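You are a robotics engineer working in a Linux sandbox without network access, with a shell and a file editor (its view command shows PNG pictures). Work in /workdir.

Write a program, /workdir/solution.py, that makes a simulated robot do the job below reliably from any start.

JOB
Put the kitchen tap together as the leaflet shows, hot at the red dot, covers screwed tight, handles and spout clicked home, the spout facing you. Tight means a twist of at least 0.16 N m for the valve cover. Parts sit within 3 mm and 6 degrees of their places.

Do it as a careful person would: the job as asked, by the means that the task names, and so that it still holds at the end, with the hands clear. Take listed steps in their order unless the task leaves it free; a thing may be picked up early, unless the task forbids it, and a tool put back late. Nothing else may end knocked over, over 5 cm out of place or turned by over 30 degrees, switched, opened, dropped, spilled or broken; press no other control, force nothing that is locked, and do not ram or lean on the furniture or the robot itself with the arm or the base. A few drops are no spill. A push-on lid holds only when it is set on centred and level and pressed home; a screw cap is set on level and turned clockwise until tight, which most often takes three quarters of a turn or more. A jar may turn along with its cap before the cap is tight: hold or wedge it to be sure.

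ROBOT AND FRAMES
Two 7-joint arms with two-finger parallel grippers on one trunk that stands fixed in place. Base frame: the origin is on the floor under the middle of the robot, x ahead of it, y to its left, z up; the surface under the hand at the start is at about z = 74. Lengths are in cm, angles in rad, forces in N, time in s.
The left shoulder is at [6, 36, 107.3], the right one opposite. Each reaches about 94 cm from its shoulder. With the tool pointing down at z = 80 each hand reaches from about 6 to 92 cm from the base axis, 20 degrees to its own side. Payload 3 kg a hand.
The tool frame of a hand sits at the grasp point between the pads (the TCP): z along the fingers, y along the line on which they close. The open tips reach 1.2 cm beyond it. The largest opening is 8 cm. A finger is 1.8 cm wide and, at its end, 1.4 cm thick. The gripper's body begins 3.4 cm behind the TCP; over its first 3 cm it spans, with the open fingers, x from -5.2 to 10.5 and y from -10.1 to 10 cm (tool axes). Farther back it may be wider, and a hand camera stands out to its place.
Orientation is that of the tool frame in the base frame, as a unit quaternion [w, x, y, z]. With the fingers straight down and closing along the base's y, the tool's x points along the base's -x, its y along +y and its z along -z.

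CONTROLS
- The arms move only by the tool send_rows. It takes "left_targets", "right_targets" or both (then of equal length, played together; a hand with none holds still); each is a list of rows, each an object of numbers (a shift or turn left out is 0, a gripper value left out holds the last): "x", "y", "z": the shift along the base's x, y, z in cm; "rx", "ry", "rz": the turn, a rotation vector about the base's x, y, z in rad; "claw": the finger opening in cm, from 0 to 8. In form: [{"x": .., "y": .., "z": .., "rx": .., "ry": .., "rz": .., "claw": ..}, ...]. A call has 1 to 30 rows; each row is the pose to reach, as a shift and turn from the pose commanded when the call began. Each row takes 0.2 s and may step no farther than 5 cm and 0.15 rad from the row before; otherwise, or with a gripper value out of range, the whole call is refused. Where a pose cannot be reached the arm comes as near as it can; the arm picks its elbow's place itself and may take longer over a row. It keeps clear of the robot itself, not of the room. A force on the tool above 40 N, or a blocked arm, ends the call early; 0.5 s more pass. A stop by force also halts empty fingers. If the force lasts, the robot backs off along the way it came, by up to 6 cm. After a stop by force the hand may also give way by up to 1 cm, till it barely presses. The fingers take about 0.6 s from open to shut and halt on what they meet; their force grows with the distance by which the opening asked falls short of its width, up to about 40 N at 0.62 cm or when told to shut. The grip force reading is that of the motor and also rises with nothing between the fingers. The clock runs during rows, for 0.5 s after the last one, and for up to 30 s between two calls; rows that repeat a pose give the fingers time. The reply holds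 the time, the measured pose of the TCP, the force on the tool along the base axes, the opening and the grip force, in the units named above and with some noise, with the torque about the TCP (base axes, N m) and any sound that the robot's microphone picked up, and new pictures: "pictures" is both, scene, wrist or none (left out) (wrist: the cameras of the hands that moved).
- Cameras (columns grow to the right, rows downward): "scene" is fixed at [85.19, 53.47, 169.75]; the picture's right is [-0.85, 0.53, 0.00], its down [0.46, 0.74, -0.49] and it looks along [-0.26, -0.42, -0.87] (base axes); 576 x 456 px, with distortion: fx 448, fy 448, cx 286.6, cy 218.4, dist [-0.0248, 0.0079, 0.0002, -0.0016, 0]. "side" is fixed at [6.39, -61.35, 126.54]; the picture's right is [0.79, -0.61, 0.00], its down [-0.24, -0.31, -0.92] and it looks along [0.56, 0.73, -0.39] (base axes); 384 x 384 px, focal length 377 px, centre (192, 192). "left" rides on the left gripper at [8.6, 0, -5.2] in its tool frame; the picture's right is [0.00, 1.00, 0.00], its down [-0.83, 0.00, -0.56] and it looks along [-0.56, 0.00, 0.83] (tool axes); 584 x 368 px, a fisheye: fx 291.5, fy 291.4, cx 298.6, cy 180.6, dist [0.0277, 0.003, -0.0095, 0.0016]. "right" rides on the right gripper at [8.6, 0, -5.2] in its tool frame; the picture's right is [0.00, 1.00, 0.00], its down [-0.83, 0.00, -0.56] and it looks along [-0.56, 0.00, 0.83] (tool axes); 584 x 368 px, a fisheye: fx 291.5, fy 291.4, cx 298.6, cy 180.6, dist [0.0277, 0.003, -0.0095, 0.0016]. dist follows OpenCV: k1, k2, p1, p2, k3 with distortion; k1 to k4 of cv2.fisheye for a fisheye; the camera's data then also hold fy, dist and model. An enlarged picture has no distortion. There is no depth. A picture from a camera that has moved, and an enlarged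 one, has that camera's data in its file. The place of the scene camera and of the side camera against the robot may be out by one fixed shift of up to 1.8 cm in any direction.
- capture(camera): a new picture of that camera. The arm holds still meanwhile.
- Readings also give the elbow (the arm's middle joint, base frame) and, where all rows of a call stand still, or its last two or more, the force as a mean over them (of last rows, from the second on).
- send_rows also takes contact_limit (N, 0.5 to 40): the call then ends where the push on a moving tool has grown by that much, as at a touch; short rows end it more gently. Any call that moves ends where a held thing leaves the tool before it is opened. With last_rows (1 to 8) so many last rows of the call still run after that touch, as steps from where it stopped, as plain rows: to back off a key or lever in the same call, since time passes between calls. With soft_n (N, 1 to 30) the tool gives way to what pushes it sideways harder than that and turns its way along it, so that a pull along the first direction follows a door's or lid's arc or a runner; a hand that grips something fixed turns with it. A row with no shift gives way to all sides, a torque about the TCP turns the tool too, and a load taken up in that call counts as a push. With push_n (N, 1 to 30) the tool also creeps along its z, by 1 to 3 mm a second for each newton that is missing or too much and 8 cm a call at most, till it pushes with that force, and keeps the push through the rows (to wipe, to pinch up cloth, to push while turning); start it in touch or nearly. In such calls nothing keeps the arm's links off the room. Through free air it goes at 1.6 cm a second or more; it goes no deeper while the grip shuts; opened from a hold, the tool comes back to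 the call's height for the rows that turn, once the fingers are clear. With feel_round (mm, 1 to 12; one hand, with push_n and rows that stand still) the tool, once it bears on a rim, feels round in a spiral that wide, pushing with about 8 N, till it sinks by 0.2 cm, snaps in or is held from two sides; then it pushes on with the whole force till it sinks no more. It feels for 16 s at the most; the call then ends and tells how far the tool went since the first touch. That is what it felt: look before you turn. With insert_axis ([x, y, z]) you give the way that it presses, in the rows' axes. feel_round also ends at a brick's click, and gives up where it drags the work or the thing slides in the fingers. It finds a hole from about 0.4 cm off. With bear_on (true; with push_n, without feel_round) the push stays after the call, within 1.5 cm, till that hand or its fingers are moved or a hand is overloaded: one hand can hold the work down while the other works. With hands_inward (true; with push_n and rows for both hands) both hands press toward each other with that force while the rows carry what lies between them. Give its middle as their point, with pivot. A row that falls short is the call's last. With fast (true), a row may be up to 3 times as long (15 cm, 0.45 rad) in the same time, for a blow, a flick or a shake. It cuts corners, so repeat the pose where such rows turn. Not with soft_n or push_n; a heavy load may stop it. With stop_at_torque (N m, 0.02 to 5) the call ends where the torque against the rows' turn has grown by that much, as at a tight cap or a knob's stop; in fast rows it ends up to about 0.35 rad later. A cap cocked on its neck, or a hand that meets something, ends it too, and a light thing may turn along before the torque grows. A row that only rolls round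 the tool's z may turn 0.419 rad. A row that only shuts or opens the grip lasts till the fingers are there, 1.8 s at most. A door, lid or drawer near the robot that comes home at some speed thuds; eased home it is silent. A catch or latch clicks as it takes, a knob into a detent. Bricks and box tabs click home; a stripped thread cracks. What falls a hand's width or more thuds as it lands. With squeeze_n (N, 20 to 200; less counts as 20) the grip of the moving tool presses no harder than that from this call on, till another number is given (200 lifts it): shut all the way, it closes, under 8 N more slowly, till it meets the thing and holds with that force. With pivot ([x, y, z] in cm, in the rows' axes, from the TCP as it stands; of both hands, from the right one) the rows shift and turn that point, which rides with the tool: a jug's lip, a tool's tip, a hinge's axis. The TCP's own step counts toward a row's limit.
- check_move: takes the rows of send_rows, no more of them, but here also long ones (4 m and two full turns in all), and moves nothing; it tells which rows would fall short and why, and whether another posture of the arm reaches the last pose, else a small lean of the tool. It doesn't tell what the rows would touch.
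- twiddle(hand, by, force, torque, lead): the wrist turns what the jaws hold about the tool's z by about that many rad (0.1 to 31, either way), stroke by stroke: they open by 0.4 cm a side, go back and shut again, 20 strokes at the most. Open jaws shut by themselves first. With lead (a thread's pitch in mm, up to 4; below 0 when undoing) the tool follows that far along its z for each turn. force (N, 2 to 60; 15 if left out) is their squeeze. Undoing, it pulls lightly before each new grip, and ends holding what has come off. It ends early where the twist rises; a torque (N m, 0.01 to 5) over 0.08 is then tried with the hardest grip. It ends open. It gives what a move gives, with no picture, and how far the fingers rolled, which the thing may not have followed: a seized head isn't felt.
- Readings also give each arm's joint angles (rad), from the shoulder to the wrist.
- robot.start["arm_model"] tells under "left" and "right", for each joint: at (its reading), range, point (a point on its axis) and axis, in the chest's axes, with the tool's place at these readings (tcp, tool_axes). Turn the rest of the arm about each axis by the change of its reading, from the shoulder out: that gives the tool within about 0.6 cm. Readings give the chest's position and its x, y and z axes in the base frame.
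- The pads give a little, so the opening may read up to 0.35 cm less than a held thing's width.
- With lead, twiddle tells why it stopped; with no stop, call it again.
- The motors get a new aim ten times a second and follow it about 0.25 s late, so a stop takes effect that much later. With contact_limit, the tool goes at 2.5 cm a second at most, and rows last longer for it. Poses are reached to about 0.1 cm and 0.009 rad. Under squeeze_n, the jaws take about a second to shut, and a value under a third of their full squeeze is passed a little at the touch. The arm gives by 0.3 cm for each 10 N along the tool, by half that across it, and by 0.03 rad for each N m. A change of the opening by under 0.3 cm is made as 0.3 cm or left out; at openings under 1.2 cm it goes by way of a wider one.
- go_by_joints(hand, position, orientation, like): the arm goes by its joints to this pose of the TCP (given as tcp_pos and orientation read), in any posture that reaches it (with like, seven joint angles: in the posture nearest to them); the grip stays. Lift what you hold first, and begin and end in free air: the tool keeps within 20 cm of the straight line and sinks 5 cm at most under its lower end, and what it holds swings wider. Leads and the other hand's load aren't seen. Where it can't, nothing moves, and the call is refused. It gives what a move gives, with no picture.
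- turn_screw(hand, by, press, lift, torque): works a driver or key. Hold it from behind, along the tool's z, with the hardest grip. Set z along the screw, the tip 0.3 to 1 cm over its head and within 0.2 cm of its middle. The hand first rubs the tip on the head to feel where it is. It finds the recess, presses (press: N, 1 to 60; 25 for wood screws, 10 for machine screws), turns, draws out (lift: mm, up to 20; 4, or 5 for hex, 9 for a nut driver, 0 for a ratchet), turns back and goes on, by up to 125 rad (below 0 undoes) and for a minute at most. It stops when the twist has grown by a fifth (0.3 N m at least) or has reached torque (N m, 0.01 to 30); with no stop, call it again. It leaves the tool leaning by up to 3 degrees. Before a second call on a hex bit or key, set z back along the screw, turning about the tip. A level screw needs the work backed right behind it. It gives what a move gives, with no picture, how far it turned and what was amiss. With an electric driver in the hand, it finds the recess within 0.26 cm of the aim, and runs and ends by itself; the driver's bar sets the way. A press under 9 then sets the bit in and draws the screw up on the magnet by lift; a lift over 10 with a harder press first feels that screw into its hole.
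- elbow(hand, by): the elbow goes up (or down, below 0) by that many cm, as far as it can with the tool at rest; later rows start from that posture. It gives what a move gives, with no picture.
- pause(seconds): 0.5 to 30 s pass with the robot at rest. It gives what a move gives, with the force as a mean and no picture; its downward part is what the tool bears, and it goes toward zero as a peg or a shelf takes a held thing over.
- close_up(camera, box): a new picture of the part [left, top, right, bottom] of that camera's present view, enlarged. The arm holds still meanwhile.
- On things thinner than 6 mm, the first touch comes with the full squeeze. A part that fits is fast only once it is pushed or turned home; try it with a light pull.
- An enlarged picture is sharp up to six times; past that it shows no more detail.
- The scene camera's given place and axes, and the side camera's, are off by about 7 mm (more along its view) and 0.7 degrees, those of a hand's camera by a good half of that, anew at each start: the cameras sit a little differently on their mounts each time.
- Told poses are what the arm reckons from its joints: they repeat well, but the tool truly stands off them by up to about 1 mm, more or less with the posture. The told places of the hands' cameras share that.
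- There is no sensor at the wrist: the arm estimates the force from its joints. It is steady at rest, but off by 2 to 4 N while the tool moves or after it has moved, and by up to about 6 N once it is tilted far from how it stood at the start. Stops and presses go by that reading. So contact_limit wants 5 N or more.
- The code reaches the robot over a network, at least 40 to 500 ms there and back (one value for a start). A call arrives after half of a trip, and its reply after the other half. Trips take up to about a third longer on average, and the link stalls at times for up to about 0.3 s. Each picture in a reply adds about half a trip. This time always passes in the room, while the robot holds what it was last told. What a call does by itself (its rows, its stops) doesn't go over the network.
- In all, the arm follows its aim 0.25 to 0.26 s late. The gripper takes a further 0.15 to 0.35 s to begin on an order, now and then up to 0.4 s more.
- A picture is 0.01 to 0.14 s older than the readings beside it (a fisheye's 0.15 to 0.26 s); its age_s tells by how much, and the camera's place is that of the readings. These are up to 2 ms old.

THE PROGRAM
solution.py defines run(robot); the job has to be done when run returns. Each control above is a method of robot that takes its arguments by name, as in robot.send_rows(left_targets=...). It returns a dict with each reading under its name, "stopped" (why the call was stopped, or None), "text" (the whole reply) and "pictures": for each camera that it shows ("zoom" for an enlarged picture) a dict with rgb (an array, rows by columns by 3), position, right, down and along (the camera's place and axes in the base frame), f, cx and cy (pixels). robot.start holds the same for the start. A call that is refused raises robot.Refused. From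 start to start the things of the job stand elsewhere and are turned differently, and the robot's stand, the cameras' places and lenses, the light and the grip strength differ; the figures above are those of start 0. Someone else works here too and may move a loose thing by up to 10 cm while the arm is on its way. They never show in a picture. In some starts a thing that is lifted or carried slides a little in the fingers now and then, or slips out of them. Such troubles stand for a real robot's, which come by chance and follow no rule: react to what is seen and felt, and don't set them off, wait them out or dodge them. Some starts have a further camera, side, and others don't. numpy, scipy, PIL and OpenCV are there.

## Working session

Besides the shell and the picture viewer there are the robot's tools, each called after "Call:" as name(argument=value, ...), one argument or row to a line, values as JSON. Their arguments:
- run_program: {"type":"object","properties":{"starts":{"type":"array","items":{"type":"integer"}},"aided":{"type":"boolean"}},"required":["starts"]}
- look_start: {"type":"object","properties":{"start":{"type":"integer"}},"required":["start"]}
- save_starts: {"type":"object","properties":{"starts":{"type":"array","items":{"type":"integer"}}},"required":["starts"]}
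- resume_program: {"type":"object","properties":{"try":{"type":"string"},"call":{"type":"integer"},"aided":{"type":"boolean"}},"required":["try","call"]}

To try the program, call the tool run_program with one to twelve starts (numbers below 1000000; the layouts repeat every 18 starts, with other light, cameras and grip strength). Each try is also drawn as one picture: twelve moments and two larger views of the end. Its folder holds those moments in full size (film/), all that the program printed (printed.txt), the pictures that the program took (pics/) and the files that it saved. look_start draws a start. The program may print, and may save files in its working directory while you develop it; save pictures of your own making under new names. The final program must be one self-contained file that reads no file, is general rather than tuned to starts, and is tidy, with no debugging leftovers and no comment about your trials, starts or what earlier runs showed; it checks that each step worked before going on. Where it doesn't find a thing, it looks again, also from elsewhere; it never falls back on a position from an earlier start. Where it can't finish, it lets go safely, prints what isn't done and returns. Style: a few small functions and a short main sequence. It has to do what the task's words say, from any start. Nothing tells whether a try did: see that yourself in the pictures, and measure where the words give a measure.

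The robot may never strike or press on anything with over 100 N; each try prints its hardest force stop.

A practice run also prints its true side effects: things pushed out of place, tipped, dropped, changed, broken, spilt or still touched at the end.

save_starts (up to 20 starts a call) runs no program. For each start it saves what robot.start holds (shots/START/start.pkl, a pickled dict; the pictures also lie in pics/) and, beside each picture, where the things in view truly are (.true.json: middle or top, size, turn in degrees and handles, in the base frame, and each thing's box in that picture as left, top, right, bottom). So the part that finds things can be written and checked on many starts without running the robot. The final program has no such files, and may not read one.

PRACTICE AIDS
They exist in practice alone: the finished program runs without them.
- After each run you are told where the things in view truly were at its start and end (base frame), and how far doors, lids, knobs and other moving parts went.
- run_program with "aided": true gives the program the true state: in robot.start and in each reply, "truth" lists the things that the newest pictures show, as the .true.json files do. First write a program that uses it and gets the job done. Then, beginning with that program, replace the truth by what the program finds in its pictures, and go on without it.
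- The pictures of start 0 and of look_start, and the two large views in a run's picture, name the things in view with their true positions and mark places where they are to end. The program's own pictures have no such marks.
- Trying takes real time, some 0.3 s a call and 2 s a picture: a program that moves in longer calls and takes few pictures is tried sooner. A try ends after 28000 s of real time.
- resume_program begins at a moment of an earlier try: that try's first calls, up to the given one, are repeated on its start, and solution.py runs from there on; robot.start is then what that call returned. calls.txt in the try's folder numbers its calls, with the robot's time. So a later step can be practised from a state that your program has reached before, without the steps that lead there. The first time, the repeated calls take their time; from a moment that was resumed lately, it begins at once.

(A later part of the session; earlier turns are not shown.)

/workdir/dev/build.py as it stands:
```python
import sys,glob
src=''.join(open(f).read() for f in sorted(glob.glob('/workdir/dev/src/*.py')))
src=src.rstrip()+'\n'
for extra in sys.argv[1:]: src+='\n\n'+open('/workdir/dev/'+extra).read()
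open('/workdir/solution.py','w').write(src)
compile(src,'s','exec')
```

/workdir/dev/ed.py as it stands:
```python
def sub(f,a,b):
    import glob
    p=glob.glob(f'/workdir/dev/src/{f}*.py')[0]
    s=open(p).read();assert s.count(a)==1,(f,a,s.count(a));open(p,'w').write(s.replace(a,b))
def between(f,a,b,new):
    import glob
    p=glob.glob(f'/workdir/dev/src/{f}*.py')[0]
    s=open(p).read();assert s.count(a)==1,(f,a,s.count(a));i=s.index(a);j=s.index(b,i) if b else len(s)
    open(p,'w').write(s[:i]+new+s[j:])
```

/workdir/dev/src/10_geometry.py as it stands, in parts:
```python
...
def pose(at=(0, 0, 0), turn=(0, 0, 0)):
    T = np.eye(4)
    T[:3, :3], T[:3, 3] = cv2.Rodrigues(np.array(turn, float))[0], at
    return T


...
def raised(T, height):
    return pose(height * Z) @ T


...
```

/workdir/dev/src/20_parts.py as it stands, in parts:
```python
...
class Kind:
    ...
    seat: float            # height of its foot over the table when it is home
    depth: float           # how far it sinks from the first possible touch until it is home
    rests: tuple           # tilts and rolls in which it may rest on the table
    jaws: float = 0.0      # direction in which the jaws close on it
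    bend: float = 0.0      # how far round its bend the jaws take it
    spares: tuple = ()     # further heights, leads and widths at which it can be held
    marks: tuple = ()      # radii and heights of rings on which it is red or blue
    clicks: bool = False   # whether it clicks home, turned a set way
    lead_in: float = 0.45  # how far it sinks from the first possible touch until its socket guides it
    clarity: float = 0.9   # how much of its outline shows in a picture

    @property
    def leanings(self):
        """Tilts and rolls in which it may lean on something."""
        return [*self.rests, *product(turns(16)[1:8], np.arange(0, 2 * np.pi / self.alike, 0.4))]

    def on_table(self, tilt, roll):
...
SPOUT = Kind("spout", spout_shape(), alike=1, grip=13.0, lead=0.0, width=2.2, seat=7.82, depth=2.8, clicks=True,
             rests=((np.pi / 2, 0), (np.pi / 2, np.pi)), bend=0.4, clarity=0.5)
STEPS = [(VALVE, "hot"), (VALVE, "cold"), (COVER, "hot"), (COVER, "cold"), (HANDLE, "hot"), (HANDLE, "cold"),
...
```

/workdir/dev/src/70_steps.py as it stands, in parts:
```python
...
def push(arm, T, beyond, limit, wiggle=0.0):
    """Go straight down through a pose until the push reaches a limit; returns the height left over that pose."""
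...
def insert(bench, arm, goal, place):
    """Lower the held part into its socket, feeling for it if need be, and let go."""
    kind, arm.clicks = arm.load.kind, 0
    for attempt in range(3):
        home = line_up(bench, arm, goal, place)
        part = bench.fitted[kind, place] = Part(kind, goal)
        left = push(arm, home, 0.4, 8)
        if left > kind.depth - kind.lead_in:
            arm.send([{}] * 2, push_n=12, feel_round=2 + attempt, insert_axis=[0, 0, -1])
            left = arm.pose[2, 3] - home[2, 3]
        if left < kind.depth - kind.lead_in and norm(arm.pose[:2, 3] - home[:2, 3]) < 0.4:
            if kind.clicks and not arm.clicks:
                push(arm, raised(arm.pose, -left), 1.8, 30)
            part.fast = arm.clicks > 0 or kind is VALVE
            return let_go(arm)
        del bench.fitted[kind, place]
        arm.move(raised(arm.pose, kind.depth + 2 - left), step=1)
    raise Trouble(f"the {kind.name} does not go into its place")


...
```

```bash
cd /workdir/dev; cat > e6.py <<'E'
from ed import *
sub('70','''                push(arm, raised(arm.pose, -left), 1.8, 30)
''','''                push(arm, pose(kind.lean * goal[:3, 0] - left * Z) @ arm.pose, 1.8, 30)
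''')
sub('20','''    lead_in: float''','''    lean: float = 0.0      # how far along its x the place where it is held moves as it clicks home
    lead_in: float''')
sub('20',"bend=0.4, clarity=0.5)","bend=0.4, lean=-0.2, clarity=0.5)")
E
python3 e6.py; python3 build.py dbg.py; awk 'length>120{print FILENAME": "FNR}' src/*.py; rm -rf src_bak_089; cp -r src src_bak_089
```

```text
(no output)
```

Call:
run_program(
  starts=[161,162,163,164,165,166,167,168,169,170,171,172],
)

```text
start 161: the program ran to its end; ended at 756 s after 288 calls; force stops 0; side effects: none; picture: runs/089_start161/film.png
truly, at the start (base frame, cm): hot tap valve middle [47.1, 10.4, 77.0], turned -33.0 degrees; cold tap valve middle [59.9, -5.7, 77.0], turned 82.0 degrees; spout bush middle [79.1, 29.2, 75.4], turned 159.0 degrees; valve cover middle [71.5, 28.0, 75.3], turned -123.0 degrees; hot tap handle middle [61.8, -21.2, 75.6], turned 22.0 degrees; valve cover middle [72.5, 35.1, 75.3], turned 1.0 degrees; cold tap handle middle [56.1, -33.2, 75.6], turned -163.0 degrees; tap spout middle [77.7, -31.5, 75.2], turned -129.0 degrees
truly, at the end (base frame, cm): hot tap valve middle [69.5, 6.6, 85.5], turned -30.0 degrees; cold tap valve middle [69.5, -8.5, 85.5], turned 150.0 degrees; spout bush middle [69.6, -1.0, 83.3], turned 148.0 degrees; valve cover middle [69.5, -8.5, 85.1], turned -113.0 degrees; hot tap handle middle [69.5, 6.6, 88.6], turned 0.0 degrees; valve cover middle [69.5, 6.5, 85.1], turned -23.0 degrees; cold tap handle middle [69.5, -8.5, 88.6], turned -180.0 degrees; tap spout middle [63.5, -1.0, 91.9], turned -90.0 degrees
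The tap is together.

start 162: the program ran to its end; ended at 834 s after 323 calls; force stops 0; side effects: none; picture: runs/089_start162/film.png
truly, at the start (base frame, cm): hot tap valve middle [79.9, 9.4, 77.0], turned 50.0 degrees; cold tap valve middle [52.0, 29.0, 77.0], turned -117.0 degrees; spout bush middle [57.3, 22.6, 75.4], turned -11.0 degrees; valve cover middle [71.6, 47.5, 75.3], turned -61.0 degrees; hot tap handle middle [45.9, 3.0, 75.6], turned 135.0 degrees; valve cover middle [54.7, 43.4, 75.3], turned -149.0 degrees; cold tap handle middle [50.8, -12.5, 75.6], turned -40.0 degrees; tap spout middle [69.8, -16.6, 75.2], turned -122.0 degrees
truly, at the end (base frame, cm): hot tap valve middle [64.5, 21.5, 85.5], turned 30.0 degrees; cold tap valve middle [64.4, 6.5, 85.5], turned -150.0 degrees; spout bush middle [64.6, 14.0, 83.3], turned -33.0 degrees; valve cover middle [64.5, 21.5, 85.1], turned -80.0 degrees; hot tap handle middle [64.5, 21.5, 88.6], turned -179.0 degrees; valve cover middle [64.5, 6.5, 85.1], turned 177.0 degrees; cold tap handle middle [64.4, 6.5, 88.6], turned 0.0 degrees; tap spout middle [58.5, 14.0, 91.9], turned -89.0 degrees
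Trying again: the bush slipped out of the fingers.
The tap is together.

start 163: the program ran to its end; ended at 895 s after 368 calls; force stops 0; side effects: none; picture: runs/089_start163/film.png
truly, at the start (base frame, cm): hot tap valve middle [73.8, 22.3, 77.0], turned -110.0 degrees; cold tap valve middle [51.4, 28.0, 77.0], turned -1.0 degrees; spout bush middle [81.5, 7.4, 75.4], turned 56.0 degrees; valve cover middle [84.8, 21.3, 75.3], turned -34.0 degrees; hot tap handle middle [54.6, -29.0, 75.6], turned 47.0 degrees; valve cover middle [69.1, 27.9, 75.3], turned -12.0 degrees; cold tap handle middle [53.0, -41.9, 75.6], turned 65.0 degrees; tap spout middle [75.1, -31.8, 75.2], turned -126.0 degrees
truly, at the end (base frame, cm): hot tap valve middle [69.5, 1.5, 85.5], turned -150.0 degrees; cold tap valve middle [69.5, -13.5, 85.5], turned 32.0 degrees; spout bush middle [69.6, -6.0, 83.3], turned 2.0 degrees; valve cover middle [69.5, 1.5, 85.1], turned -92.0 degrees; hot tap handle middle [69.5, 1.5, 88.6], turned 1.0 degrees; valve cover middle [69.5, -13.5, 85.1], turned 48.0 degrees; cold tap handle middle [69.5, -13.5, 88.6], turned 91.0 degrees; tap spout middle [63.5, -6.0, 91.9], turned -90.0 degrees
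Trying again: the cover slipped out of the fingers.
Trying again: the handle in the jaws is not as it should be.
The tap is together.

start 164: the program ran to its end; ended at 727 s after 298 calls; force stops 0; side effects: none; picture: runs/089_start164/film.png
truly, at the start (base frame, cm): hot tap valve middle [64.7, 27.8, 77.0], turned 25.0 degrees; cold tap valve middle [78.5, 32.6, 77.0], turned 9.0 degrees; spout bush middle [53.2, -3.2, 75.4], turned -38.0 degrees; valve cover middle [70.9, 29.8, 75.3], turned -96.0 degrees; hot tap handle middle [51.0, -13.8, 75.6], turned 95.0 degrees; valve cover middle [57.6, 38.2, 75.3], turned 79.0 degrees; cold tap handle middle [46.8, -24.9, 75.6], turned 66.0 degrees; tap spout middle [72.8, -31.3, 75.2], turned -125.0 degrees; tap leaflet middle [89.3, 5.1, 87.3], turned -94.0 degrees
truly, at the end (base frame, cm): hot tap valve middle [64.5, 6.5, 85.5], turned -30.0 degrees; cold tap valve middle [64.5, -8.5, 85.5], turned -30.0 degrees; spout bush middle [64.5, -1.0, 83.3], turned -50.0 degrees; valve cover middle [64.5, -8.5, 85.1], turned -116.0 degrees; hot tap handle middle [64.5, 6.5, 88.6], turned 90.0 degrees; valve cover middle [64.5, 6.5, 85.1], turned 42.0 degrees; cold tap handle middle [64.5, -8.5, 88.6], turned 90.0 degrees; tap spout middle [58.5, -1.0, 91.9], turned -90.0 degrees
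Trying again: the handle is not where it was.
The tap is together.

start 165: the program ran to its end; ended at 752 s after 288 calls; force stops 0; side effects: none; picture: runs/089_start165/film.png
truly, at the start (base frame, cm): hot tap valve middle [54.3, 22.9, 77.0], turned -173.0 degrees; cold tap valve middle [85.6, 39.5, 77.0], turned -60.0 degrees; spout bush middle [76.8, 1.1, 75.4], turned 126.0 degrees; valve cover middle [66.8, 37.0, 75.3], turned 18.0 degrees; hot tap handle middle [58.1, -15.2, 75.6], turned 84.0 degrees; valve cover middle [52.8, 32.0, 75.3], turned -119.0 degrees; cold tap handle middle [41.5, -7.8, 75.6], turned -30.0 degrees; tap spout middle [77.1, -25.2, 75.2], turned -118.0 degrees
truly, at the end (base frame, cm): hot tap valve middle [64.5, 11.5, 85.5], turned 150.0 degrees; cold tap valve middle [64.5, -3.5, 85.5], turned -92.0 degrees; spout bush middle [64.6, 4.0, 83.3], turned -153.0 degrees; valve cover middle [64.5, 11.5, 85.1], turned 5.0 degrees; hot tap handle middle [64.5, 11.5, 88.6], turned 91.0 degrees; valve cover middle [64.5, -3.5, 85.1], turned -148.0 degrees; cold tap handle middle [64.5, -3.5, 88.6], turned -90.0 degrees; tap spout middle [58.5, 3.9, 91.9], turned -89.0 degrees
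The tap is together.

start 166: the program ran to its end; ended at 768 s after 309 calls; force stops 0; side effects: none; picture: runs/089_start166/film.png
truly, at the start (base frame, cm): hot tap valve middle [86.1, -15.3, 77.0], turned 139.0 degrees; cold tap valve middle [84.6, -4.3, 77.0], turned 180.0 degrees; spout bush middle [55.5, -6.2, 75.4], turned -160.0 degrees; valve cover middle [81.1, 25.4, 75.3], turned 35.0 degrees; hot tap handle middle [56.1, -19.7, 75.6], turned -100.0 degrees; valve cover middle [71.6, 23.6, 75.3], turned 119.0 degrees; cold tap handle middle [51.0, -38.0, 75.6], turned 77.0 degrees; tap spout middle [84.3, -33.0, 75.2], turned -126.0 degrees
truly, at the end (base frame, cm): hot tap valve middle [74.5, 1.5, 85.5], turned 148.0 degrees; cold tap valve middle [74.5, -13.4, 85.5], turned 90.0 degrees; spout bush middle [74.6, -5.9, 83.3], turned 167.0 degrees; valve cover middle [74.5, 1.5, 85.1], turned 7.0 degrees; hot tap handle middle [74.5, 1.5, 88.6], turned -90.0 degrees; valve cover middle [74.5, -13.5, 85.1], turned 122.0 degrees; cold tap handle middle [74.5, -13.4, 88.6], turned 90.0 degrees; tap spout middle [68.5, -5.9, 91.9], turned -91.0 degrees
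The tap is together.

start 167: the program ran to its end; ended at 723 s after 291 calls; force stops 0; side effects: none; picture: runs/089_start167/film.png
truly, at the start (base frame, cm): hot tap valve middle [64.0, 13.6, 77.0], turned -170.0 degrees; cold tap valve middle [64.3, 2.6, 77.0], turned 85.0 degrees; spout bush middle [57.7, -10.9, 75.4], turned -105.0 degrees; valve cover middle [91.4, 26.7, 75.3], turned -160.0 degrees; hot tap handle middle [59.5, -19.7, 75.6], turned -93.0 degrees; valve cover middle [68.4, 35.2, 75.3], turned 111.0 degrees; cold tap handle middle [63.1, -29.9, 75.6], turned 43.0 degrees; tap spout middle [79.9, -31.5, 75.2], turned -129.0 degrees
truly, at the end (base frame, cm): hot tap valve middle [74.5, 6.5, 85.5], turned 151.0 degrees; cold tap valve middle [74.5, -8.5, 85.5], turned 150.0 degrees; spout bush middle [74.5, -1.0, 83.3], turned -128.0 degrees; valve cover middle [74.5, -8.5, 85.1], turned 148.0 degrees; hot tap handle middle [74.5, 6.5, 88.6], turned -90.0 degrees; valve cover middle [74.5, 6.5, 85.1], turned 93.0 degrees; cold tap handle middle [74.5, -8.5, 88.6], turned 0.0 degrees; tap spout middle [68.5, -1.0, 91.9], turned -90.0 degrees
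The tap is together.

start 168: the program ran to its end; ended at 756 s after 285 calls; force stops 0; side effects: none; picture: runs/089_start168/film.png
truly, at the start (base frame, cm): hot tap valve middle [80.2, 18.2, 77.0], turned 54.0 degrees; cold tap valve middle [49.8, 30.3, 77.0], turned 89.0 degrees; spout bush middle [64.5, 27.3, 75.4], turned 70.0 degrees; valve cover middle [78.4, 32.1, 75.3], turned -23.0 degrees; hot tap handle middle [59.8, -15.8, 75.6], turned 75.0 degrees; valve cover middle [63.1, 39.5, 75.3], turned -31.0 degrees; cold tap handle middle [71.1, -23.2, 75.6], turned -177.0 degrees; tap spout middle [83.5, -23.6, 75.2], turned -129.0 degrees
truly, at the end (base frame, cm): hot tap valve middle [74.5, 11.6, 85.5], turned 90.0 degrees; cold tap valve middle [74.6, -3.5, 85.5], turned 90.0 degrees; spout bush middle [74.5, 4.0, 83.3], turned 78.0 degrees; valve cover middle [74.5, -3.5, 85.1], turned 2.0 degrees; hot tap handle middle [74.5, 11.6, 88.6], turned 90.0 degrees; valve cover middle [74.5, 11.5, 85.1], turned -43.0 degrees; cold tap handle middle [74.6, -3.5, 88.6], turned -180.0 degrees; tap spout middle [68.5, 4.0, 91.9], turned -90.0 degrees
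The tap is together.

start 169: the program ran to its end; ended at 817 s after 314 calls; force stops 0; side effects: none; picture: runs/089_start169/film.png
truly, at the start (base frame, cm): hot tap valve middle [59.7, 15.2, 77.0], turned -42.0 degrees; cold tap valve middle [80.7, 10.1, 77.0], turned 34.0 degrees; spout bush middle [71.4, 49.3, 75.4], turned -3.0 degrees; valve cover middle [92.6, 31.3, 75.3], turned 84.0 degrees; hot tap handle middle [46.9, 0.2, 75.6], turned 57.0 degrees; valve cover middle [81.9, 38.1, 75.3], turned -119.0 degrees; cold tap handle middle [55.5, -19.7, 75.6], turned -18.0 degrees; tap spout middle [76.5, -23.1, 75.2], turned -130.0 degrees
truly, at the end (base frame, cm): hot tap valve middle [69.5, 16.4, 85.5], turned -149.0 degrees; cold tap valve middle [69.5, 1.5, 85.5], turned 150.0 degrees; spout bush middle [69.6, 9.0, 83.3], turned -6.0 degrees; valve cover middle [69.5, 1.5, 85.1], turned 49.0 degrees; hot tap handle middle [69.5, 16.4, 88.6], turned 89.0 degrees; valve cover middle [69.5, 16.5, 85.1], turned -145.0 degrees; cold tap handle middle [69.5, 1.5, 88.6], turned 0.0 degrees; tap spout middle [63.5, 9.0, 91.9], turned -90.0 degrees
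Trying again: the handle slipped out of the fingers.
The tap is together.

start 170: the program ran to its end; ended at 778 s after 282 calls; force stops 0; side effects: none; picture: runs/089_start170/film.png
truly, at the start (base frame, cm): hot tap valve middle [46.2, 27.8, 77.0], turned -15.0 degrees; cold tap valve middle [54.3, -3.3, 77.0], turned 62.0 degrees; spout bush middle [42.9, -7.9, 75.4], turned -141.0 degrees; valve cover middle [78.8, 18.7, 75.3], turned -74.0 degrees; hot tap handle middle [52.8, -19.6, 75.6], turned 133.0 degrees; valve cover middle [68.0, 42.3, 75.3], turned -90.0 degrees; cold tap handle middle [56.2, -31.3, 75.6], turned 94.0 degrees; tap spout middle [73.5, -27.5, 75.2], turned -133.0 degrees
truly, at the end (base frame, cm): hot tap valve middle [64.6, 6.5, 85.5], turned -29.0 degrees; cold tap valve middle [64.5, -8.5, 85.5], turned -31.0 degrees; spout bush middle [64.6, -1.0, 83.3], turned -173.0 degrees; valve cover middle [64.5, -8.5, 85.1], turned -117.0 degrees; hot tap handle middle [64.6, 6.5, 88.6], turned -180.0 degrees; valve cover middle [64.5, 6.5, 85.1], turned -122.0 degrees; cold tap handle middle [64.5, -8.5, 88.6], turned 91.0 degrees; tap spout middle [58.5, -1.0, 91.9], turned -90.0 degrees
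The tap is together.

start 171: the program ran to its end; ended at 811 s after 290 calls; force stops 0; side effects: none; picture: runs/089_start171/film.png
truly, at the start (base frame, cm): hot tap valve middle [63.5, -9.5, 77.0], turned 67.0 degrees; cold tap valve middle [64.1, 8.9, 77.0], turned -17.0 degrees; spout bush middle [68.4, 21.7, 75.4], turned -141.0 degrees; valve cover middle [83.8, 22.8, 75.3], turned -159.0 degrees; hot tap handle middle [47.0, -8.3, 75.6], turned -137.0 degrees; valve cover middle [78.6, 32.0, 75.3], turned -179.0 degrees; cold tap handle middle [55.3, -27.3, 75.6], turned -136.0 degrees; tap spout middle [82.4, -38.1, 75.2], turned -154.0 degrees
truly, at the end (base frame, cm): hot tap valve middle [74.6, 1.5, 85.5], turned 30.0 degrees; cold tap valve middle [74.5, -13.4, 85.5], turned -31.0 degrees; spout bush middle [74.6, -6.0, 83.3], turned -127.0 degrees; valve cover middle [74.5, -13.5, 85.1], turned -164.0 degrees; hot tap handle middle [74.6, 1.5, 88.6], turned -89.0 degrees; valve cover middle [74.5, 1.5, 85.1], turned 153.0 degrees; cold tap handle middle [74.5, -13.4, 88.6], turned -180.0 degrees; tap spout middle [68.5, -6.0, 91.9], turned -90.0 degrees
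The tap is together.

start 172: the program ran to its end; ended at 798 s after 285 calls; force stops 1, the hardest at 44 N; side effects: none; picture: runs/089_start172/film.png
truly, at the start (base frame, cm): hot tap valve middle [63.8, 47.8, 77.0], turned 149.0 degrees; cold tap valve middle [47.3, 23.3, 77.0], turned -106.0 degrees; spout bush middle [83.9, 32.4, 75.4], turned 14.0 degrees; valve cover middle [67.5, 39.7, 75.3], turned 172.0 degrees; hot tap handle middle [49.0, -22.8, 75.6], turned -156.0 degrees; valve cover middle [47.7, 36.4, 75.3], turned -94.0 degrees; cold tap handle middle [57.8, -21.8, 75.6], turned 88.0 degrees; tap spout middle [70.7, -16.8, 75.2], turned -121.0 degrees
truly, at the end (base frame, cm): hot tap valve middle [64.5, 16.5, 85.5], turned 90.0 degrees; cold tap valve middle [64.5, 1.5, 85.5], turned -151.0 degrees; spout bush middle [64.6, 9.0, 83.3], turned -2.0 degrees; valve cover middle [64.5, 16.5, 85.1], turned 158.0 degrees; hot tap handle middle [64.5, 16.5, 88.6], turned -90.0 degrees; valve cover middle [64.5, 1.5, 85.1], turned -129.0 degrees; cold tap handle middle [64.5, 1.5, 88.6], turned 91.0 degrees; tap spout middle [58.5, 8.9, 91.9], turned -89.0 degrees
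The tap is together.
```

```bash
cd /workdir/runs; grep -v "^   fit" 089_start172/log.txt | grep -B5 -A3 "passed its limit" | cut -c1-200; for d in 089_start*; do echo -n "$d "; grep -v "^   fit" $d/log.txt | awk '/PLAN.*spout/{f=1} f&&/push 30/{printf "%s |", substr($0,1,75)} /seen spout/{f=0}' ; echo; done; grep -v "^   fit" 089_start163/log.txt | grep -B7 -A8 "not as it should" | cut -c1-200
```

```text
  seen bush True (0.03, 1)
PLAN #253 spout  [64.1 -7.2 75.2 90. ] ('right', 2.2, array([ 66. , -22.4,  75.6,   0.6,   0.3,  -1.1]), array([64. ,  8.6, 97.2,  0.9, -0.3,  1.8]), 0) cpu 0.2
  LOAD True 2.34 [ 0.02 -0.25  0.28] [ 0.03  0.03 -0.08] true-fit None
  shift [ 0.04 -0.09  0.  ]
  push 8 left 0.33 off [-0.06  0.07] F [-0.9, 1.0, -0.2] True
  # 275 send_ro 768.1 heard: snap STOP the force on the tool passed its limit at 44 N (the readings
  push 30 left 0.21 off [0.07 0.18] F [-2.5, 1.9, 1.4] True
  seen spout True (0.01, 1)
  seen handle True (-0.07, 0)
089_start161   push 30 left 0.13 off [-0.03  0.15] F [1.1, 1.8, -1.2] True |
089_start162   push 30 left 0.06 off [-0.06  0.02] F [-0.5, 0.5, -1.4] True |
089_start163   push 30 left 0.05 off [0.09 0.01] F [3.8, 3.9, 0.1] True |
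089_start164   push 30 left 0.15 off [-0.03  0.07] F [2.6, 4.9, -1.3] True |
089_start165   push 30 left 0.0 off [0.07 0.07] F [-0.3, 0.8, 1.5] True |
089_start166   push 30 left -0.04 off [0.11 0.01] F [-0.2, -2.5, 0.2] True |
089_start167   push 30 left 0.06 off [-0.01  0.04] F [-0.3, -1.8, 3.7] True |
089_start168   push 30 left 0.16 off [0.01 0.18] F [2.7, 2.3, -4.6] False |
089_start169   push 30 left 0.0 off [-0.07  0.05] F [-2.0, -0.6, -1.8] True |
089_start170   push 30 left 0.05 off [-0.04  0.09] F [-4.2, -1.5, -1.8] True |
089_start171   push 30 left 0.11 off [0.03 0.18] F [-1.7, 0.7, -1.7] True |
089_start172   push 30 left 0.21 off [0.07 0.18] F [-2.5, 1.9, 1.4] True |
  shift [-0.05  0.04  0.  ]
  push 8 left 0.1 off [0.04 0.03] F [0.5, -0.2, 1.6] True
  # 234 send_ro 611.0 heard: snap
  push 30 left -0.06 off [0.09 0.01] F [1.7, 0.0, -0.2] True
  seen handle True (-0.0, 1)
PLAN #239 handle cold [ 52.9 -41.9  74.    0. ] ('right', 2.7, array([ 52.9, -41.9,  76.4,   0. ,  -0. ,   0.3]), array([ 69.4, -13.5,  89.4,   0. ,  -0. ,   0.8]), 0) cpu 0.3
  LOAD False 2.69 [0. 0. 0.] [ 0. -0.  0.] true-fit None
Trying again: the handle in the jaws is not as it should be.
  LOAD True 2.69 [0.05 0.02 0.1 ] [-0.05 -0.01  0.01] true-fit None
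  push 6 left 0.01 off [-0.  0.] F [1.1, -1.6, 0.2] True
   recognise 127 1.08 handle cold [44.94  0.02 74.    0.   47.02] cpu 3.2
PLAN #262 handle cold [44.9  0.  74.   0. ] ('right', 2.7, array([44.9,  0. , 76.4,  0. ,  0. ,  1.6]), array([ 69.4, -13.5,  89.4,   0. ,  -0. ,   0.8]), 0) cpu 0.4
   load True 2.69 [0.04 0.02 0.06] [-0.    0.    0.01] true-fit None
  shift [-0.   0.1  0. ]
  push 8 left 0.04 off [ 0.03 -0.01] F [0.2, 0.3, 0.8] False
  # 279 send_ro 695.4 heard: snap
```

```bash
cd /workdir/dev; cat src/60_plan.py
```

```text
# ---------------------------------------------------------------- choosing an arm and a grip

GAPE = 1.4  # how much wider than a part the jaws open round it
PITCHES = [pose(turn=a * Y) for a in turns(72)]


def in_tap(T):
    return T[2, 3] > TABLE + 6


def spans(part, spare):
    """Where the jaws may close on a part: frames with y along their line, each with a lead and the width there.

    The spare ones serve only to move it about on the table.
    """
    kind, lying = part.kind, np.sin(part.tilt) > 0.35 and part.kind is not HANDLE
    level = bearing(cross(Z, part.pose[:3, 2]) @ part.pose[:3, :3])
    for a in level + turns(2) if lying else kind.jaws + turns({VALVE: 12, SPOUT: 2}.get(kind, kind.alike)):
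        corners = 0.4 if kind is VALVE and abs(np.sin(3 * a)) > 0.7 else 0
        for height, lead, width in [(kind.grip, kind.lead, kind.width + corners), *kind.spares * spare]:
            yield part.pose @ round_the_bend(kind.bend) @ pose(height * Z, (a - np.pi / 2) * Z), lead, width
    if spare and lying and kind in (VALVE, COVER, BUSH):
        for a in bearing(part.pose[:3, 2]) + np.pi / 2 + turns(2):
            yield pose(part.middle, a * Z), 0.2, 2 * kind.shape.middle[2]


def grips(part, spare=False):
    """Tool poses that hold a part and are otherwise clear of it and of the table, each with the part's width."""
    for (across, lead, width), pitch in product(spans(part, spare), PITCHES):
        T = across @ pitch @ DOWN @ pose(-lead * Z)
        if angle(T[:3, 2], -Z) < (1.1 if in_tap(part.pose) else 0.9):
            T = raised(T, max(0, part.floor + 0.1 - lowest(T, finger_boxes(width + GAPE))))
            cloud = apply(inv(T), part.cloud)
            if distance_to_boxes(cloud, BODY) > 0.3 and distance_to_boxes(cloud, finger_boxes(width + 0.6)) > 0:
                yield T, width


def straddles(part):
    """Tool poses with a finger low down on each side of a part, however it lies, each with its width there."""
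    shifts, pitches, leans = (0, 0.7, -0.7, 1.4, -1.4), np.linspace(-0.8, 0.8, 9), (0, 0.35, -0.35)
    for yaw, shift, pitch, lean in product(turns(24), shifts, pitches, leans):
        T = pose(part.middle, yaw * Z) @ pose(shift * X, pitch * Y) @ pose(turn=lean * X) @ DOWN
        T = raised(T, part.floor + 0.3 - lowest(T, finger_boxes(5)))
        cloud = apply(inv(T), part.cloud)
        between = cloud[np.abs(cloud[:, 0]) < 1.2, 1]
        if len(between) > 8 and np.ptp(between) + GAPE < 8 and distance_to_boxes(cloud, BODY) > 0.3:
            T = T @ pose((between.min() + between.max()) / 2 * Y)
            yield raised(T, part.floor + 0.3 - lowest(T, finger_boxes(np.ptp(between) + GAPE))), np.ptp(between)


class Judge:
    """Rates tool poses among obstacles: 0 is ideal, infinity impossible."""

    def __init__(self, cloud):
        self.cloud, self.known = cloud, {}

    def __call__(self, arm, T, opening, short=0.0):
        key = (arm.side, (np.round(T, 2) + 0.0).tobytes(), opening, short)
            self.known[key] = self.rate(arm, T, opening, short)

    def rate(self, arm, T, opening, short):
        """The hand has to get from its hovering pose to within a height, short, of T."""
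        if not (arm.reaches(T) and arm.reaches(hover(T)) and arm.reaches(raised(T, 4.5))):
            return np.inf
        room = np.inf
        for P in (raised(T, short), raised(T, 3), T @ pose(-3.5 * Z), hover(T)):
            room = min(room, arm.clearance(P, self.cloud, opening))
            if room < 0.25:
                return np.inf
        stretch, twist = arm.slack(T)
        others = self.cloud[norm(self.cloud - T[:3, 3]) > 3]
        hidden = distance_to_segment(others, T[:3, 3], (hover(T) @ CAMERA)[:3, 3]).min() < 1.5
        from_far_side = max(0, arm.sign * T[1, 2] - 0.5)
        return (4 * angle(T[:3, 2], -Z) ** 2 + 0.15 * max(0, 5 - stretch) + max(0, 0.8 - twist) - 0.05 * twist
                + 2 * max(0, 1.3 - room) ** 2 + hidden + 8 * from_far_side)

    def putting(self, arm, goal, load, width):
        """Rates bringing a held part to a goal; one that does not click may be let go before it is quite home."""
        T = goal @ inv(load.pose)
        if load.kind is not SPOUT and angle(T[:3, 2], -Z) > 1.08:
            return np.inf
        return self(arm, T, width + GAPE, 0.4 * load.kind.depth * (in_tap(goal) and not load.kind.clicks))


@dataclass
class Carry:
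    """An arm takes a part with its tool at take, where it is so wide (or by slack less), and brings it to goal."""
    cost: float
    arm: Arm
    part: Part
    take: np.ndarray
    width: float
    goal: np.ndarray
    slack: float = 0.55


def carries(bench, judge, part, goals):
    """The ways of bringing a part to one of the goals, best first."""
    found = []
    for arm, (take, width) in product(bench.arms, grips(part, spare=not any(map(in_tap, goals)))):
        cost, load = judge(arm, take, width + GAPE), Part(part.kind, inv(take) @ part.pose)
        if cost < np.inf:
            cost += min(abs(width - part.kind.width), 1) + bench.tries_at(take)
            costs = [cost + judge.putting(arm, goal, load, width) for goal in goals]
            found += [Carry(costs[i], arm, part, take, width, goals[i]) for i in np.argsort(costs)[:2]]
    return sorted((carry for carry in found if carry.cost < np.inf), key=lambda carry: carry.cost)


def first_possible(bench, options):
    """The first of some carries that the robot says it can follow."""
    for carry in options[:30]:
        put = carry.goal @ inv(carry.part.pose) @ carry.take
        if bench.can_follow(carry.arm, [hover(carry.take), carry.take, hover(carry.take), hover(put), put]):
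            return carry
    return None


def free_spot(bench, part):
    """The roomiest place for a part that both arms reach."""
    cloud, enough = bench.obstacles(without=[part])[:, :2], part.kind.shape.radius + 14
    return max(np.array(list(product(range(42, 61, 3), range(-30, 31, 3)))),
               key=lambda spot: min(norm(cloud - spot).min(), enough) - 0.1 * norm(spot - (51, 0)))


def free_places(bench, part, rests, height=0.0):
    """Poses for a part at the free spot, with the given tilts and rolls."""
    spot, poses = free_spot(bench, part), [T for rest in rests for T in part.kind.on_table(*rest)]
    return [pose(np.r_[spot - apply(T, part.kind.shape.middle)[:2], height]) @ T for T in poses]


def rests_near(kind, tilt):
    """The tilts and rolls in which a part with a given tilt would rest without being turned over."""
    nearest = min((rest[0] for rest in kind.rests), key=lambda other: abs(other - tilt))
    return [rest for rest in kind.rests if rest[0] == nearest]


def alike(kind, poses):
    return [T @ spin(a) for T in poses for a in turns(kind.alike)]


def plan_carry(bench, part, seat):
    """The best carry of a part: to its seat, or else to a place on the table from which it gets there more easily."""
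    kind, judge = part.kind, Judge(bench.obstacles(without=[part]))
    stages = [alike(kind, [seat])]
    if STANDING in kind.rests:
        stages.append(alike(kind, free_places(bench, part, [STANDING])))
    if part.tilt > 2.4:
        stages = [free_places(bench, part, [(1.66, kind.rests[1][1])], 0.6)]
    for goals in stages:
        carry = first_possible(bench, carries(bench, judge, part, goals))
        if carry:
            return carry
    places = free_places(bench, part, rests_near(kind, part.tilt))
    handy = [T for T in places if any(carries(bench, judge, Part(kind, T), goals) for goals in stages)]
    return first_possible(bench, carries(bench, judge, part, alike(kind, handy) if part.tilt > 2.4 else handy))


def plan_rescue(bench, part):
    """A carry into the open for a part that offers no proper grip as it lies; the jaws will turn it as they shut."""
    judge, spot, options = Judge(bench.obstacles(without=[part])), free_spot(bench, part), []
    places = [pose([*spot, -part.floor], a * Z) @ pose([*-part.middle[:2], 0]) @ part.pose for a in turns(12)]
    for (take, width), arm in product(straddles(part), bench.arms):
        awkward = 0.3 * width + norm(take[:2, 3] - part.middle[:2]) + 6 * abs(take[2, 1]) + 2 * bench.tries_at(take)
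        options.append(Carry(judge(arm, take, width + GAPE) + awkward, arm, part, take, width, places[0], width - 0.6))
    options = sorted((carry for carry in options if carry.cost < np.inf), key=lambda carry: carry.cost)[:30]
    for carry in options:
        load = Part(part.kind, inv(carry.take) @ part.pose)
        carry.goal = min(places, key=lambda goal: judge.putting(carry.arm, goal, load, carry.width))
    return first_possible(bench, options)


def plan_shift(bench, part):
    """A carry that takes a part into the open as it lies."""
    places = free_places(bench, part, rests_near(part.kind, part.tilt))
    return first_possible(bench, carries(bench, Judge(bench.obstacles(without=[part])), part, places))


def plan_clearing(bench, part):
    """A carry that takes a neighbour out of the way of a part."""
    for other in sorted(bench.loose, key=lambda other: norm(other.cloud - part.middle).min()):
        carry = other is not part and norm(other.cloud - part.middle).min() < 13 and plan_shift(bench, other)
        if carry:
            return carry
    return None


def within_grasp(bench, part, without=()):
    """Whether some hand gets at a part at all, were the given others not there."""
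    judge, takes = Judge(bench.obstacles(without=[part, *without])), [*grips(part, spare=True), *straddles(part)]
    return any(judge(arm, T, width + GAPE) < np.inf for (T, width), arm in product(takes, bench.arms))


def barring_handle(bench, part):
    """The place of the fitted handle that keeps the hands from a part, if one does."""
    for (kind, place), handle in bench.fitted.items():
        if kind is HANDLE and bench.tries_at(bench.seat(kind, place)) < 3:
            if not within_grasp(bench, part) and within_grasp(bench, part, without=[handle]):
                return place
    return None


def plan_return(bench, arm):
    """Where to put a held part back on the table: the usual way up if the hand can do that, or else as it is held."""
    part, judge, up = arm.load, Judge(bench.obstacles()), -arm.load.pose[2, :3]

    def cost(goal):
        return judge.putting(arm, goal, part, arm.gape - GAPE)

    for rests in (rests_near(part.kind, 0), [(angle(up, Z), np.arctan2(up[0], up[1]))]):
        goal = min(alike(part.kind, free_places(bench, part, rests)), key=cost)
        if cost(goal) < np.inf:
            return goal
    raise Trouble(f"there is no place to put the {part.kind.name} down")


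def plan_touch(bench, part, poses, opening):
    """The best arm, and the best of some tool poses, for working on a part in the tap."""
    judge = Judge(bench.obstacles(without=[part]))
    options = [(arm, T) for arm in bench.arms for T in poses if judge(arm, T, opening) < np.inf]
    options.sort(key=lambda item: judge(*item, opening) + 0.01 * norm(item[0].pose - item[1]).sum())
    for arm, T in options[:30]:
        if bench.can_follow(arm, [hover(T), T]):
            return arm, T
    raise Trouble(f"no hand gets at the {part.kind.name}")
```

Call:
run_program(
  starts=[173,174,175,176,177,178,179,180,181,182,183,184],
)

```text
start 173: the program ran to its end; ended at 828 s after 344 calls; force stops 0; side effects: none; picture: runs/090_start173/film.png
truly, at the start (base frame, cm): hot tap valve middle [63.8, 29.1, 77.0], turned 56.0 degrees; cold tap valve middle [53.5, 7.3, 77.0], turned -71.0 degrees; spout bush middle [86.3, 24.4, 75.4], turned -80.0 degrees; valve cover middle [82.7, 45.8, 75.3], turned -98.0 degrees; hot tap handle middle [58.1, -3.6, 75.6], turned -24.0 degrees; valve cover middle [74.9, 39.2, 75.3], turned -154.0 degrees; cold tap handle middle [66.1, -14.4, 75.6], turned 36.0 degrees; tap spout middle [82.2, -16.2, 75.2], turned -124.0 degrees
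truly, at the end (base frame, cm): hot tap valve middle [74.5, 16.4, 85.5], turned 30.0 degrees; cold tap valve middle [74.5, 1.5, 85.5], turned -30.0 degrees; spout bush middle [74.5, 9.1, 83.3], turned -61.0 degrees; valve cover middle [74.5, 16.5, 85.1], turned -156.0 degrees; hot tap handle middle [74.5, 16.4, 88.6], turned -90.0 degrees; valve cover middle [74.5, 1.5, 85.1], turned 179.0 degrees; cold tap handle middle [74.5, 1.5, 88.6], turned 90.0 degrees; tap spout middle [68.5, 8.7, 91.9], turned -87.0 degrees
Trying again: the handle slipped out of the fingers.
Trying again: the handle has slid too far in the jaws.
The tap is together.

start 174: the program ran to its end; ended at 1052 s after 413 calls; force stops 0; side effects: none; picture: runs/090_start174/film.png
truly, at the start (base frame, cm): hot tap valve middle [61.6, 27.5, 77.0], turned 63.0 degrees; cold tap valve middle [68.7, 28.6, 77.0], turned 86.0 degrees; spout bush middle [58.1, -8.2, 75.4], turned 156.0 degrees; valve cover middle [86.4, 34.2, 75.3], turned 38.0 degrees; hot tap handle middle [58.8, -16.3, 75.6], turned -65.0 degrees; valve cover middle [74.6, 37.7, 75.3], turned -62.0 degrees; cold tap handle middle [46.6, -23.1, 75.6], turned 23.0 degrees; tap spout middle [74.2, -32.4, 75.2], turned -122.0 degrees
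truly, at the end (base frame, cm): hot tap valve middle [69.5, 6.5, 85.5], turned -29.0 degrees; cold tap valve middle [69.5, -8.5, 85.5], turned 91.0 degrees; spout bush middle [69.6, -1.0, 83.3], turned 150.0 degrees; valve cover middle [69.5, -8.5, 85.1], turned 51.0 degrees; hot tap handle middle [69.5, 6.5, 88.6], turned -1.0 degrees; valve cover middle [69.5, 6.5, 85.1], turned -89.0 degrees; cold tap handle middle [69.5, -8.5, 88.6], turned 0.0 degrees; tap spout middle [63.5, -1.0, 91.9], turned -89.0 degrees
Trying again: the cover slipped out of the fingers.
Trying again: the cover slipped out of the fingers.
Trying again: the cover slipped out of the fingers.
Trying again: the cover slipped out of the fingers.
The tap is together.

start 175: the program ran to its end; ended at 739 s after 288 calls; force stops 0; side effects: none; picture: runs/090_start175/film.png
truly, at the start (base frame, cm): hot tap valve middle [47.2, 22.3, 77.0], turned -173.0 degrees; cold tap valve middle [78.5, 26.3, 77.0], turned 89.0 degrees; spout bush middle [55.1, 9.6, 75.4], turned -127.0 degrees; valve cover middle [73.3, 48.7, 75.3], turned -20.0 degrees; hot tap handle middle [50.3, 1.9, 75.6], turned -2.0 degrees; valve cover middle [60.0, 45.5, 75.3], turned -100.0 degrees; cold tap handle middle [54.7, -11.1, 75.6], turned -99.0 degrees; tap spout middle [70.8, -16.1, 75.2], turned -119.0 degrees
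truly, at the end (base frame, cm): hot tap valve middle [64.5, 21.5, 85.5], turned -150.0 degrees; cold tap valve middle [64.5, 6.5, 85.5], turned -29.0 degrees; spout bush middle [64.6, 14.0, 83.3], turned -153.0 degrees; valve cover middle [64.5, 21.5, 85.1], turned -40.0 degrees; hot tap handle middle [64.5, 21.5, 88.6], turned 0.0 degrees; valve cover middle [64.5, 6.5, 85.1], turned -136.0 degrees; cold tap handle middle [64.5, 6.5, 88.6], turned -90.0 degrees; tap spout middle [58.5, 13.9, 91.9], turned -89.0 degrees
The tap is together.

start 176: the program ran to its end; ended at 831 s after 301 calls; force stops 0; side effects: none; picture: runs/090_start176/film.png
truly, at the start (base frame, cm): hot tap valve middle [71.1, -2.7, 77.0], turned 150.0 degrees; cold tap valve middle [76.6, 8.2, 77.0], turned 118.0 degrees; spout bush middle [50.1, -3.2, 75.4], turned 33.0 degrees; valve cover middle [78.3, 20.9, 75.3], turned 137.0 degrees; hot tap handle middle [48.6, -18.4, 75.6], turned 114.0 degrees; valve cover middle [68.4, 25.7, 75.3], turned 69.0 degrees; cold tap handle middle [42.8, -30.5, 75.6], turned 19.0 degrees; tap spout middle [72.5, -35.3, 75.2], turned -150.0 degrees
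truly, at the end (base frame, cm): cold tap valve middle [64.5, -13.4, 85.5], turned 90.0 degrees; spout bush middle [64.6, -5.9, 83.3], turned 2.0 degrees; valve cover middle [64.5, -13.5, 85.1], turned 64.0 degrees; hot tap handle middle [64.5, 1.5, 88.6], turned 90.0 degrees; valve cover middle [64.5, 1.5, 85.1], turned 44.0 degrees; cold tap handle middle [64.5, -13.4, 88.6], turned 0.0 degrees; tap spout middle [58.5, -6.0, 91.9], turned -90.0 degrees
The tap is together.

start 177: the program ran to its end; ended at 802 s after 286 calls; force stops 0; side effects: none; picture: runs/090_start177/film.png
truly, at the start (base frame, cm): hot tap valve middle [57.0, 17.1, 77.0], turned -63.0 degrees; cold tap valve middle [77.2, 17.6, 77.0], turned -52.0 degrees; spout bush middle [78.5, 37.4, 75.4], turned 133.0 degrees; valve cover middle [64.8, 49.0, 75.3], turned 175.0 degrees; hot tap handle middle [39.5, 0.8, 75.6], turned 61.0 degrees; valve cover middle [54.3, 34.6, 75.3], turned -174.0 degrees; cold tap handle middle [50.9, -22.0, 75.6], turned -84.0 degrees; tap spout middle [74.3, -22.8, 75.2], turned -119.0 degrees
truly, at the end (base frame, cm): hot tap valve middle [64.4, 16.5, 85.5], turned -149.0 degrees; cold tap valve middle [64.5, 1.5, 85.5], turned -90.0 degrees; spout bush middle [64.6, 9.0, 83.3], turned 117.0 degrees; valve cover middle [64.5, 16.5, 85.1], turned 146.0 degrees; hot tap handle middle [64.4, 16.5, 88.6], turned 90.0 degrees; valve cover middle [64.5, 1.5, 85.1], turned 155.0 degrees; cold tap handle middle [64.5, 1.5, 88.6], turned -90.0 degrees; tap spout middle [58.5, 8.9, 91.9], turned -89.0 degrees
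The tap is together.

start 178: the program ran to its end; ended at 806 s after 289 calls; force stops 0; side effects: none; picture: runs/090_start178/film.png
truly, at the start (base frame, cm): hot tap valve middle [83.6, 0.0, 77.0], turned -109.0 degrees; cold tap valve middle [51.5, 8.4, 77.0], turned -123.0 degrees; spout bush middle [52.1, -10.3, 75.4], turned -150.0 degrees; valve cover middle [84.2, 27.2, 75.3], turned 35.0 degrees; hot tap handle middle [52.9, -19.5, 75.6], turned -35.0 degrees; valve cover middle [57.7, 9.3, 75.3], turned 162.0 degrees; cold tap handle middle [69.0, -39.4, 75.6], turned -152.0 degrees; tap spout middle [83.4, -30.2, 75.2], turned -118.0 degrees
truly, at the end (base frame, cm): hot tap valve middle [69.5, 6.5, 85.5], turned -30.0 degrees; cold tap valve middle [69.5, -8.5, 85.5], turned -89.0 degrees; spout bush middle [69.6, -1.0, 83.3], turned -174.0 degrees; valve cover middle [69.5, 6.5, 85.1], turned -13.0 degrees; hot tap handle middle [69.5, 6.5, 88.6], turned 0.0 degrees; valve cover middle [69.5, -8.5, 85.1], turned 98.0 degrees; cold tap handle middle [69.5, -8.5, 88.6], turned -180.0 degrees; tap spout middle [63.5, -0.9, 91.9], turned -90.0 degrees
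The tap is together.

start 179: the program ran to its end; ended at 765 s after 289 calls; force stops 0; side effects: none; picture: runs/090_start179/film.png
truly, at the start (base frame, cm): hot tap valve middle [47.1, 10.4, 77.0], turned -33.0 degrees; cold tap valve middle [59.9, -5.7, 77.0], turned 82.0 degrees; spout bush middle [79.1, 29.2, 75.4], turned 159.0 degrees; valve cover middle [71.5, 28.0, 75.3], turned -123.0 degrees; hot tap handle middle [61.8, -21.2, 75.6], turned 22.0 degrees; valve cover middle [72.5, 35.0, 75.3], turned 1.0 degrees; cold tap handle middle [56.1, -33.3, 75.6], turned -163.0 degrees; tap spout middle [77.7, -31.6, 75.2], turned -129.0 degrees
truly, at the end (base frame, cm): hot tap valve middle [69.5, 6.5, 85.5], turned -31.0 degrees; cold tap valve middle [69.4, -8.5, 85.5], turned 150.0 degrees; spout bush middle [69.6, -1.0, 83.3], turned 145.0 degrees; valve cover middle [69.5, -8.5, 85.1], turned -115.0 degrees; hot tap handle middle [69.5, 6.5, 88.6], turned -1.0 degrees; valve cover middle [69.5, 6.5, 85.1], turned -29.0 degrees; cold tap handle middle [69.4, -8.5, 88.6], turned -180.0 degrees; tap spout middle [63.5, -1.1, 91.9], turned -89.0 degrees
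The tap is together.

start 180: the program ran to its end; ended at 907 s after 340 calls; force stops 0; side effects: none; picture: runs/090_start180/film.png
truly, at the start (base frame, cm): hot tap valve middle [79.9, 9.4, 77.0], turned 50.0 degrees; cold tap valve middle [52.0, 29.0, 77.0], turned -117.0 degrees; spout bush middle [57.3, 22.6, 75.4], turned -11.0 degrees; valve cover middle [71.6, 47.5, 75.3], turned -61.0 degrees; hot tap handle middle [45.9, 3.0, 75.6], turned 135.0 degrees; valve cover middle [54.7, 43.4, 75.3], turned -149.0 degrees; cold tap handle middle [50.8, -12.5, 75.6], turned -40.0 degrees; tap spout middle [69.8, -16.6, 75.2], turned -122.0 degrees
truly, at the end (base frame, cm): hot tap valve middle [64.5, 21.5, 85.5], turned 29.0 degrees; cold tap valve middle [64.5, 6.5, 85.5], turned -150.0 degrees; spout bush middle [64.6, 14.0, 83.3], turned -65.0 degrees; valve cover middle [64.5, 21.5, 85.1], turned -81.0 degrees; hot tap handle middle [64.5, 21.5, 88.6], turned 179.0 degrees; valve cover middle [64.5, 6.5, 85.1], turned -146.0 degrees; cold tap handle middle [64.5, 6.5, 88.6], turned -1.0 degrees; tap spout middle [58.5, 14.0, 91.9], turned -89.0 degrees
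Trying again: the cover slipped out of the fingers.
Trying again: the cover slipped out of the fingers.
The tap is together.

start 181: the program ran to its end; ended at 938 s after 378 calls; force stops 0; side effects: none; picture: runs/090_start181/film.png
truly, at the start (base frame, cm): hot tap valve middle [73.8, 22.3, 77.0], turned -110.0 degrees; cold tap valve middle [51.4, 28.0, 77.0], turned -1.0 degrees; spout bush middle [81.5, 7.4, 75.4], turned 56.0 degrees; valve cover middle [84.8, 21.4, 75.3], turned -34.0 degrees; hot tap handle middle [54.6, -28.9, 75.6], turned 47.0 degrees; valve cover middle [69.1, 27.9, 75.3], turned -12.0 degrees; cold tap handle middle [53.0, -41.9, 75.6], turned 65.0 degrees; tap spout middle [75.2, -31.8, 75.2], turned -126.0 degrees
truly, at the end (base frame, cm): hot tap valve middle [69.5, 1.5, 85.5], turned -91.0 degrees; cold tap valve middle [69.5, -13.5, 85.5], turned 28.0 degrees; spout bush middle [69.6, -6.0, 83.3], turned 96.0 degrees; valve cover middle [69.5, -13.5, 85.1], turned -64.0 degrees; hot tap handle middle [69.5, 1.5, 88.6], turned 1.0 degrees; valve cover middle [69.5, 1.5, 85.1], turned -29.0 degrees; cold tap handle middle [69.5, -13.5, 88.6], turned 90.0 degrees; tap spout middle [63.5, -6.2, 91.9], turned -87.0 degrees
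Trying again: the valve slipped out of the fingers.
Trying again: the bush slipped out of the fingers.
Trying again: the bush slipped out of the fingers.
The tap is together.

start 182: the program ran to its end; ended at 755 s after 284 calls; force stops 0; side effects: none; picture: runs/090_start182/film.png
truly, at the start (base frame, cm): hot tap valve middle [64.7, 27.8, 77.0], turned 25.0 degrees; cold tap valve middle [78.5, 32.6, 77.0], turned 9.0 degrees; spout bush middle [53.2, -3.2, 75.4], turned -38.0 degrees; valve cover middle [70.9, 29.8, 75.3], turned -96.0 degrees; hot tap handle middle [51.0, -13.8, 75.6], turned 95.0 degrees; valve cover middle [57.6, 38.2, 75.3], turned 79.0 degrees; cold tap handle middle [46.8, -24.9, 75.6], turned 66.0 degrees; tap spout middle [72.8, -31.2, 75.2], turned -125.0 degrees
truly, at the end (base frame, cm): hot tap valve middle [64.5, 6.5, 85.5], turned -31.0 degrees; cold tap valve middle [64.6, -8.5, 85.5], turned -31.0 degrees; spout bush middle [64.5, -1.0, 83.3], turned -35.0 degrees; valve cover middle [64.5, -8.5, 85.1], turned -117.0 degrees; hot tap handle middle [64.5, 6.5, 88.6], turned 90.0 degrees; valve cover middle [64.5, 6.5, 85.1], turned 47.0 degrees; cold tap handle middle [64.6, -8.5, 88.6], turned 90.0 degrees; tap spout middle [58.5, -1.0, 91.9], turned -90.0 degrees
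The tap is together.

start 183: the program ran to its end; ended at 844 s after 284 calls; force stops 0; side effects: none; picture: runs/090_start183/film.png
truly, at the start (base frame, cm): hot tap valve middle [54.2, 22.9, 77.0], turned -173.0 degrees; cold tap valve middle [85.6, 39.6, 77.0], turned -60.0 degrees; spout bush middle [76.8, 1.2, 75.4], turned 126.0 degrees; valve cover middle [66.8, 37.0, 75.3], turned 18.0 degrees; hot tap handle middle [58.1, -15.2, 75.6], turned 84.0 degrees; valve cover middle [52.7, 32.0, 75.3], turned -119.0 degrees; cold tap handle middle [41.5, -7.8, 75.6], turned -30.0 degrees; tap spout middle [77.1, -25.2, 75.2], turned -118.0 degrees
truly, at the end (base frame, cm): hot tap valve middle [64.5, 11.5, 85.5], turned 149.0 degrees; cold tap valve middle [64.5, -3.5, 85.5], turned -92.0 degrees; spout bush middle [64.6, 4.1, 83.3], turned 114.0 degrees; valve cover middle [64.5, 11.5, 85.1], turned -2.0 degrees; hot tap handle middle [64.5, 11.5, 88.6], turned 89.0 degrees; valve cover middle [64.5, -3.5, 85.1], turned -146.0 degrees; cold tap handle middle [64.5, -3.5, 88.6], turned -90.0 degrees; tap spout middle [58.5, 4.0, 91.9], turned -90.0 degrees
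The tap is together.

start 184: the program ran to its end; ended at 772 s after 312 calls; force stops 0; side effects: none; picture: runs/090_start184/film.png
truly, at the start (base frame, cm): hot tap valve middle [86.1, -15.3, 77.0], turned 139.0 degrees; cold tap valve middle [84.6, -4.3, 77.0], turned 180.0 degrees; spout bush middle [55.5, -6.2, 75.4], turned -160.0 degrees; valve cover middle [81.1, 25.4, 75.3], turned 35.0 degrees; hot tap handle middle [56.1, -19.7, 75.6], turned -100.0 degrees; valve cover middle [71.6, 23.6, 75.3], turned 119.0 degrees; cold tap handle middle [51.0, -38.0, 75.6], turned 77.0 degrees; tap spout middle [84.3, -33.0, 75.2], turned -126.0 degrees
truly, at the end (base frame, cm): hot tap valve middle [74.5, 1.5, 85.5], turned -149.0 degrees; cold tap valve middle [74.5, -13.5, 85.5], turned 90.0 degrees; spout bush middle [74.6, -5.9, 83.3], turned 169.0 degrees; valve cover middle [74.5, 1.5, 85.1], turned 7.0 degrees; hot tap handle middle [74.5, 1.5, 88.6], turned -89.0 degrees; valve cover middle [74.5, -13.5, 85.1], turned 133.0 degrees; cold tap handle middle [74.5, -13.5, 88.6], turned 90.0 degrees; tap spout middle [68.5, -6.0, 91.9], turned -90.0 degrees
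The tap is together.
```

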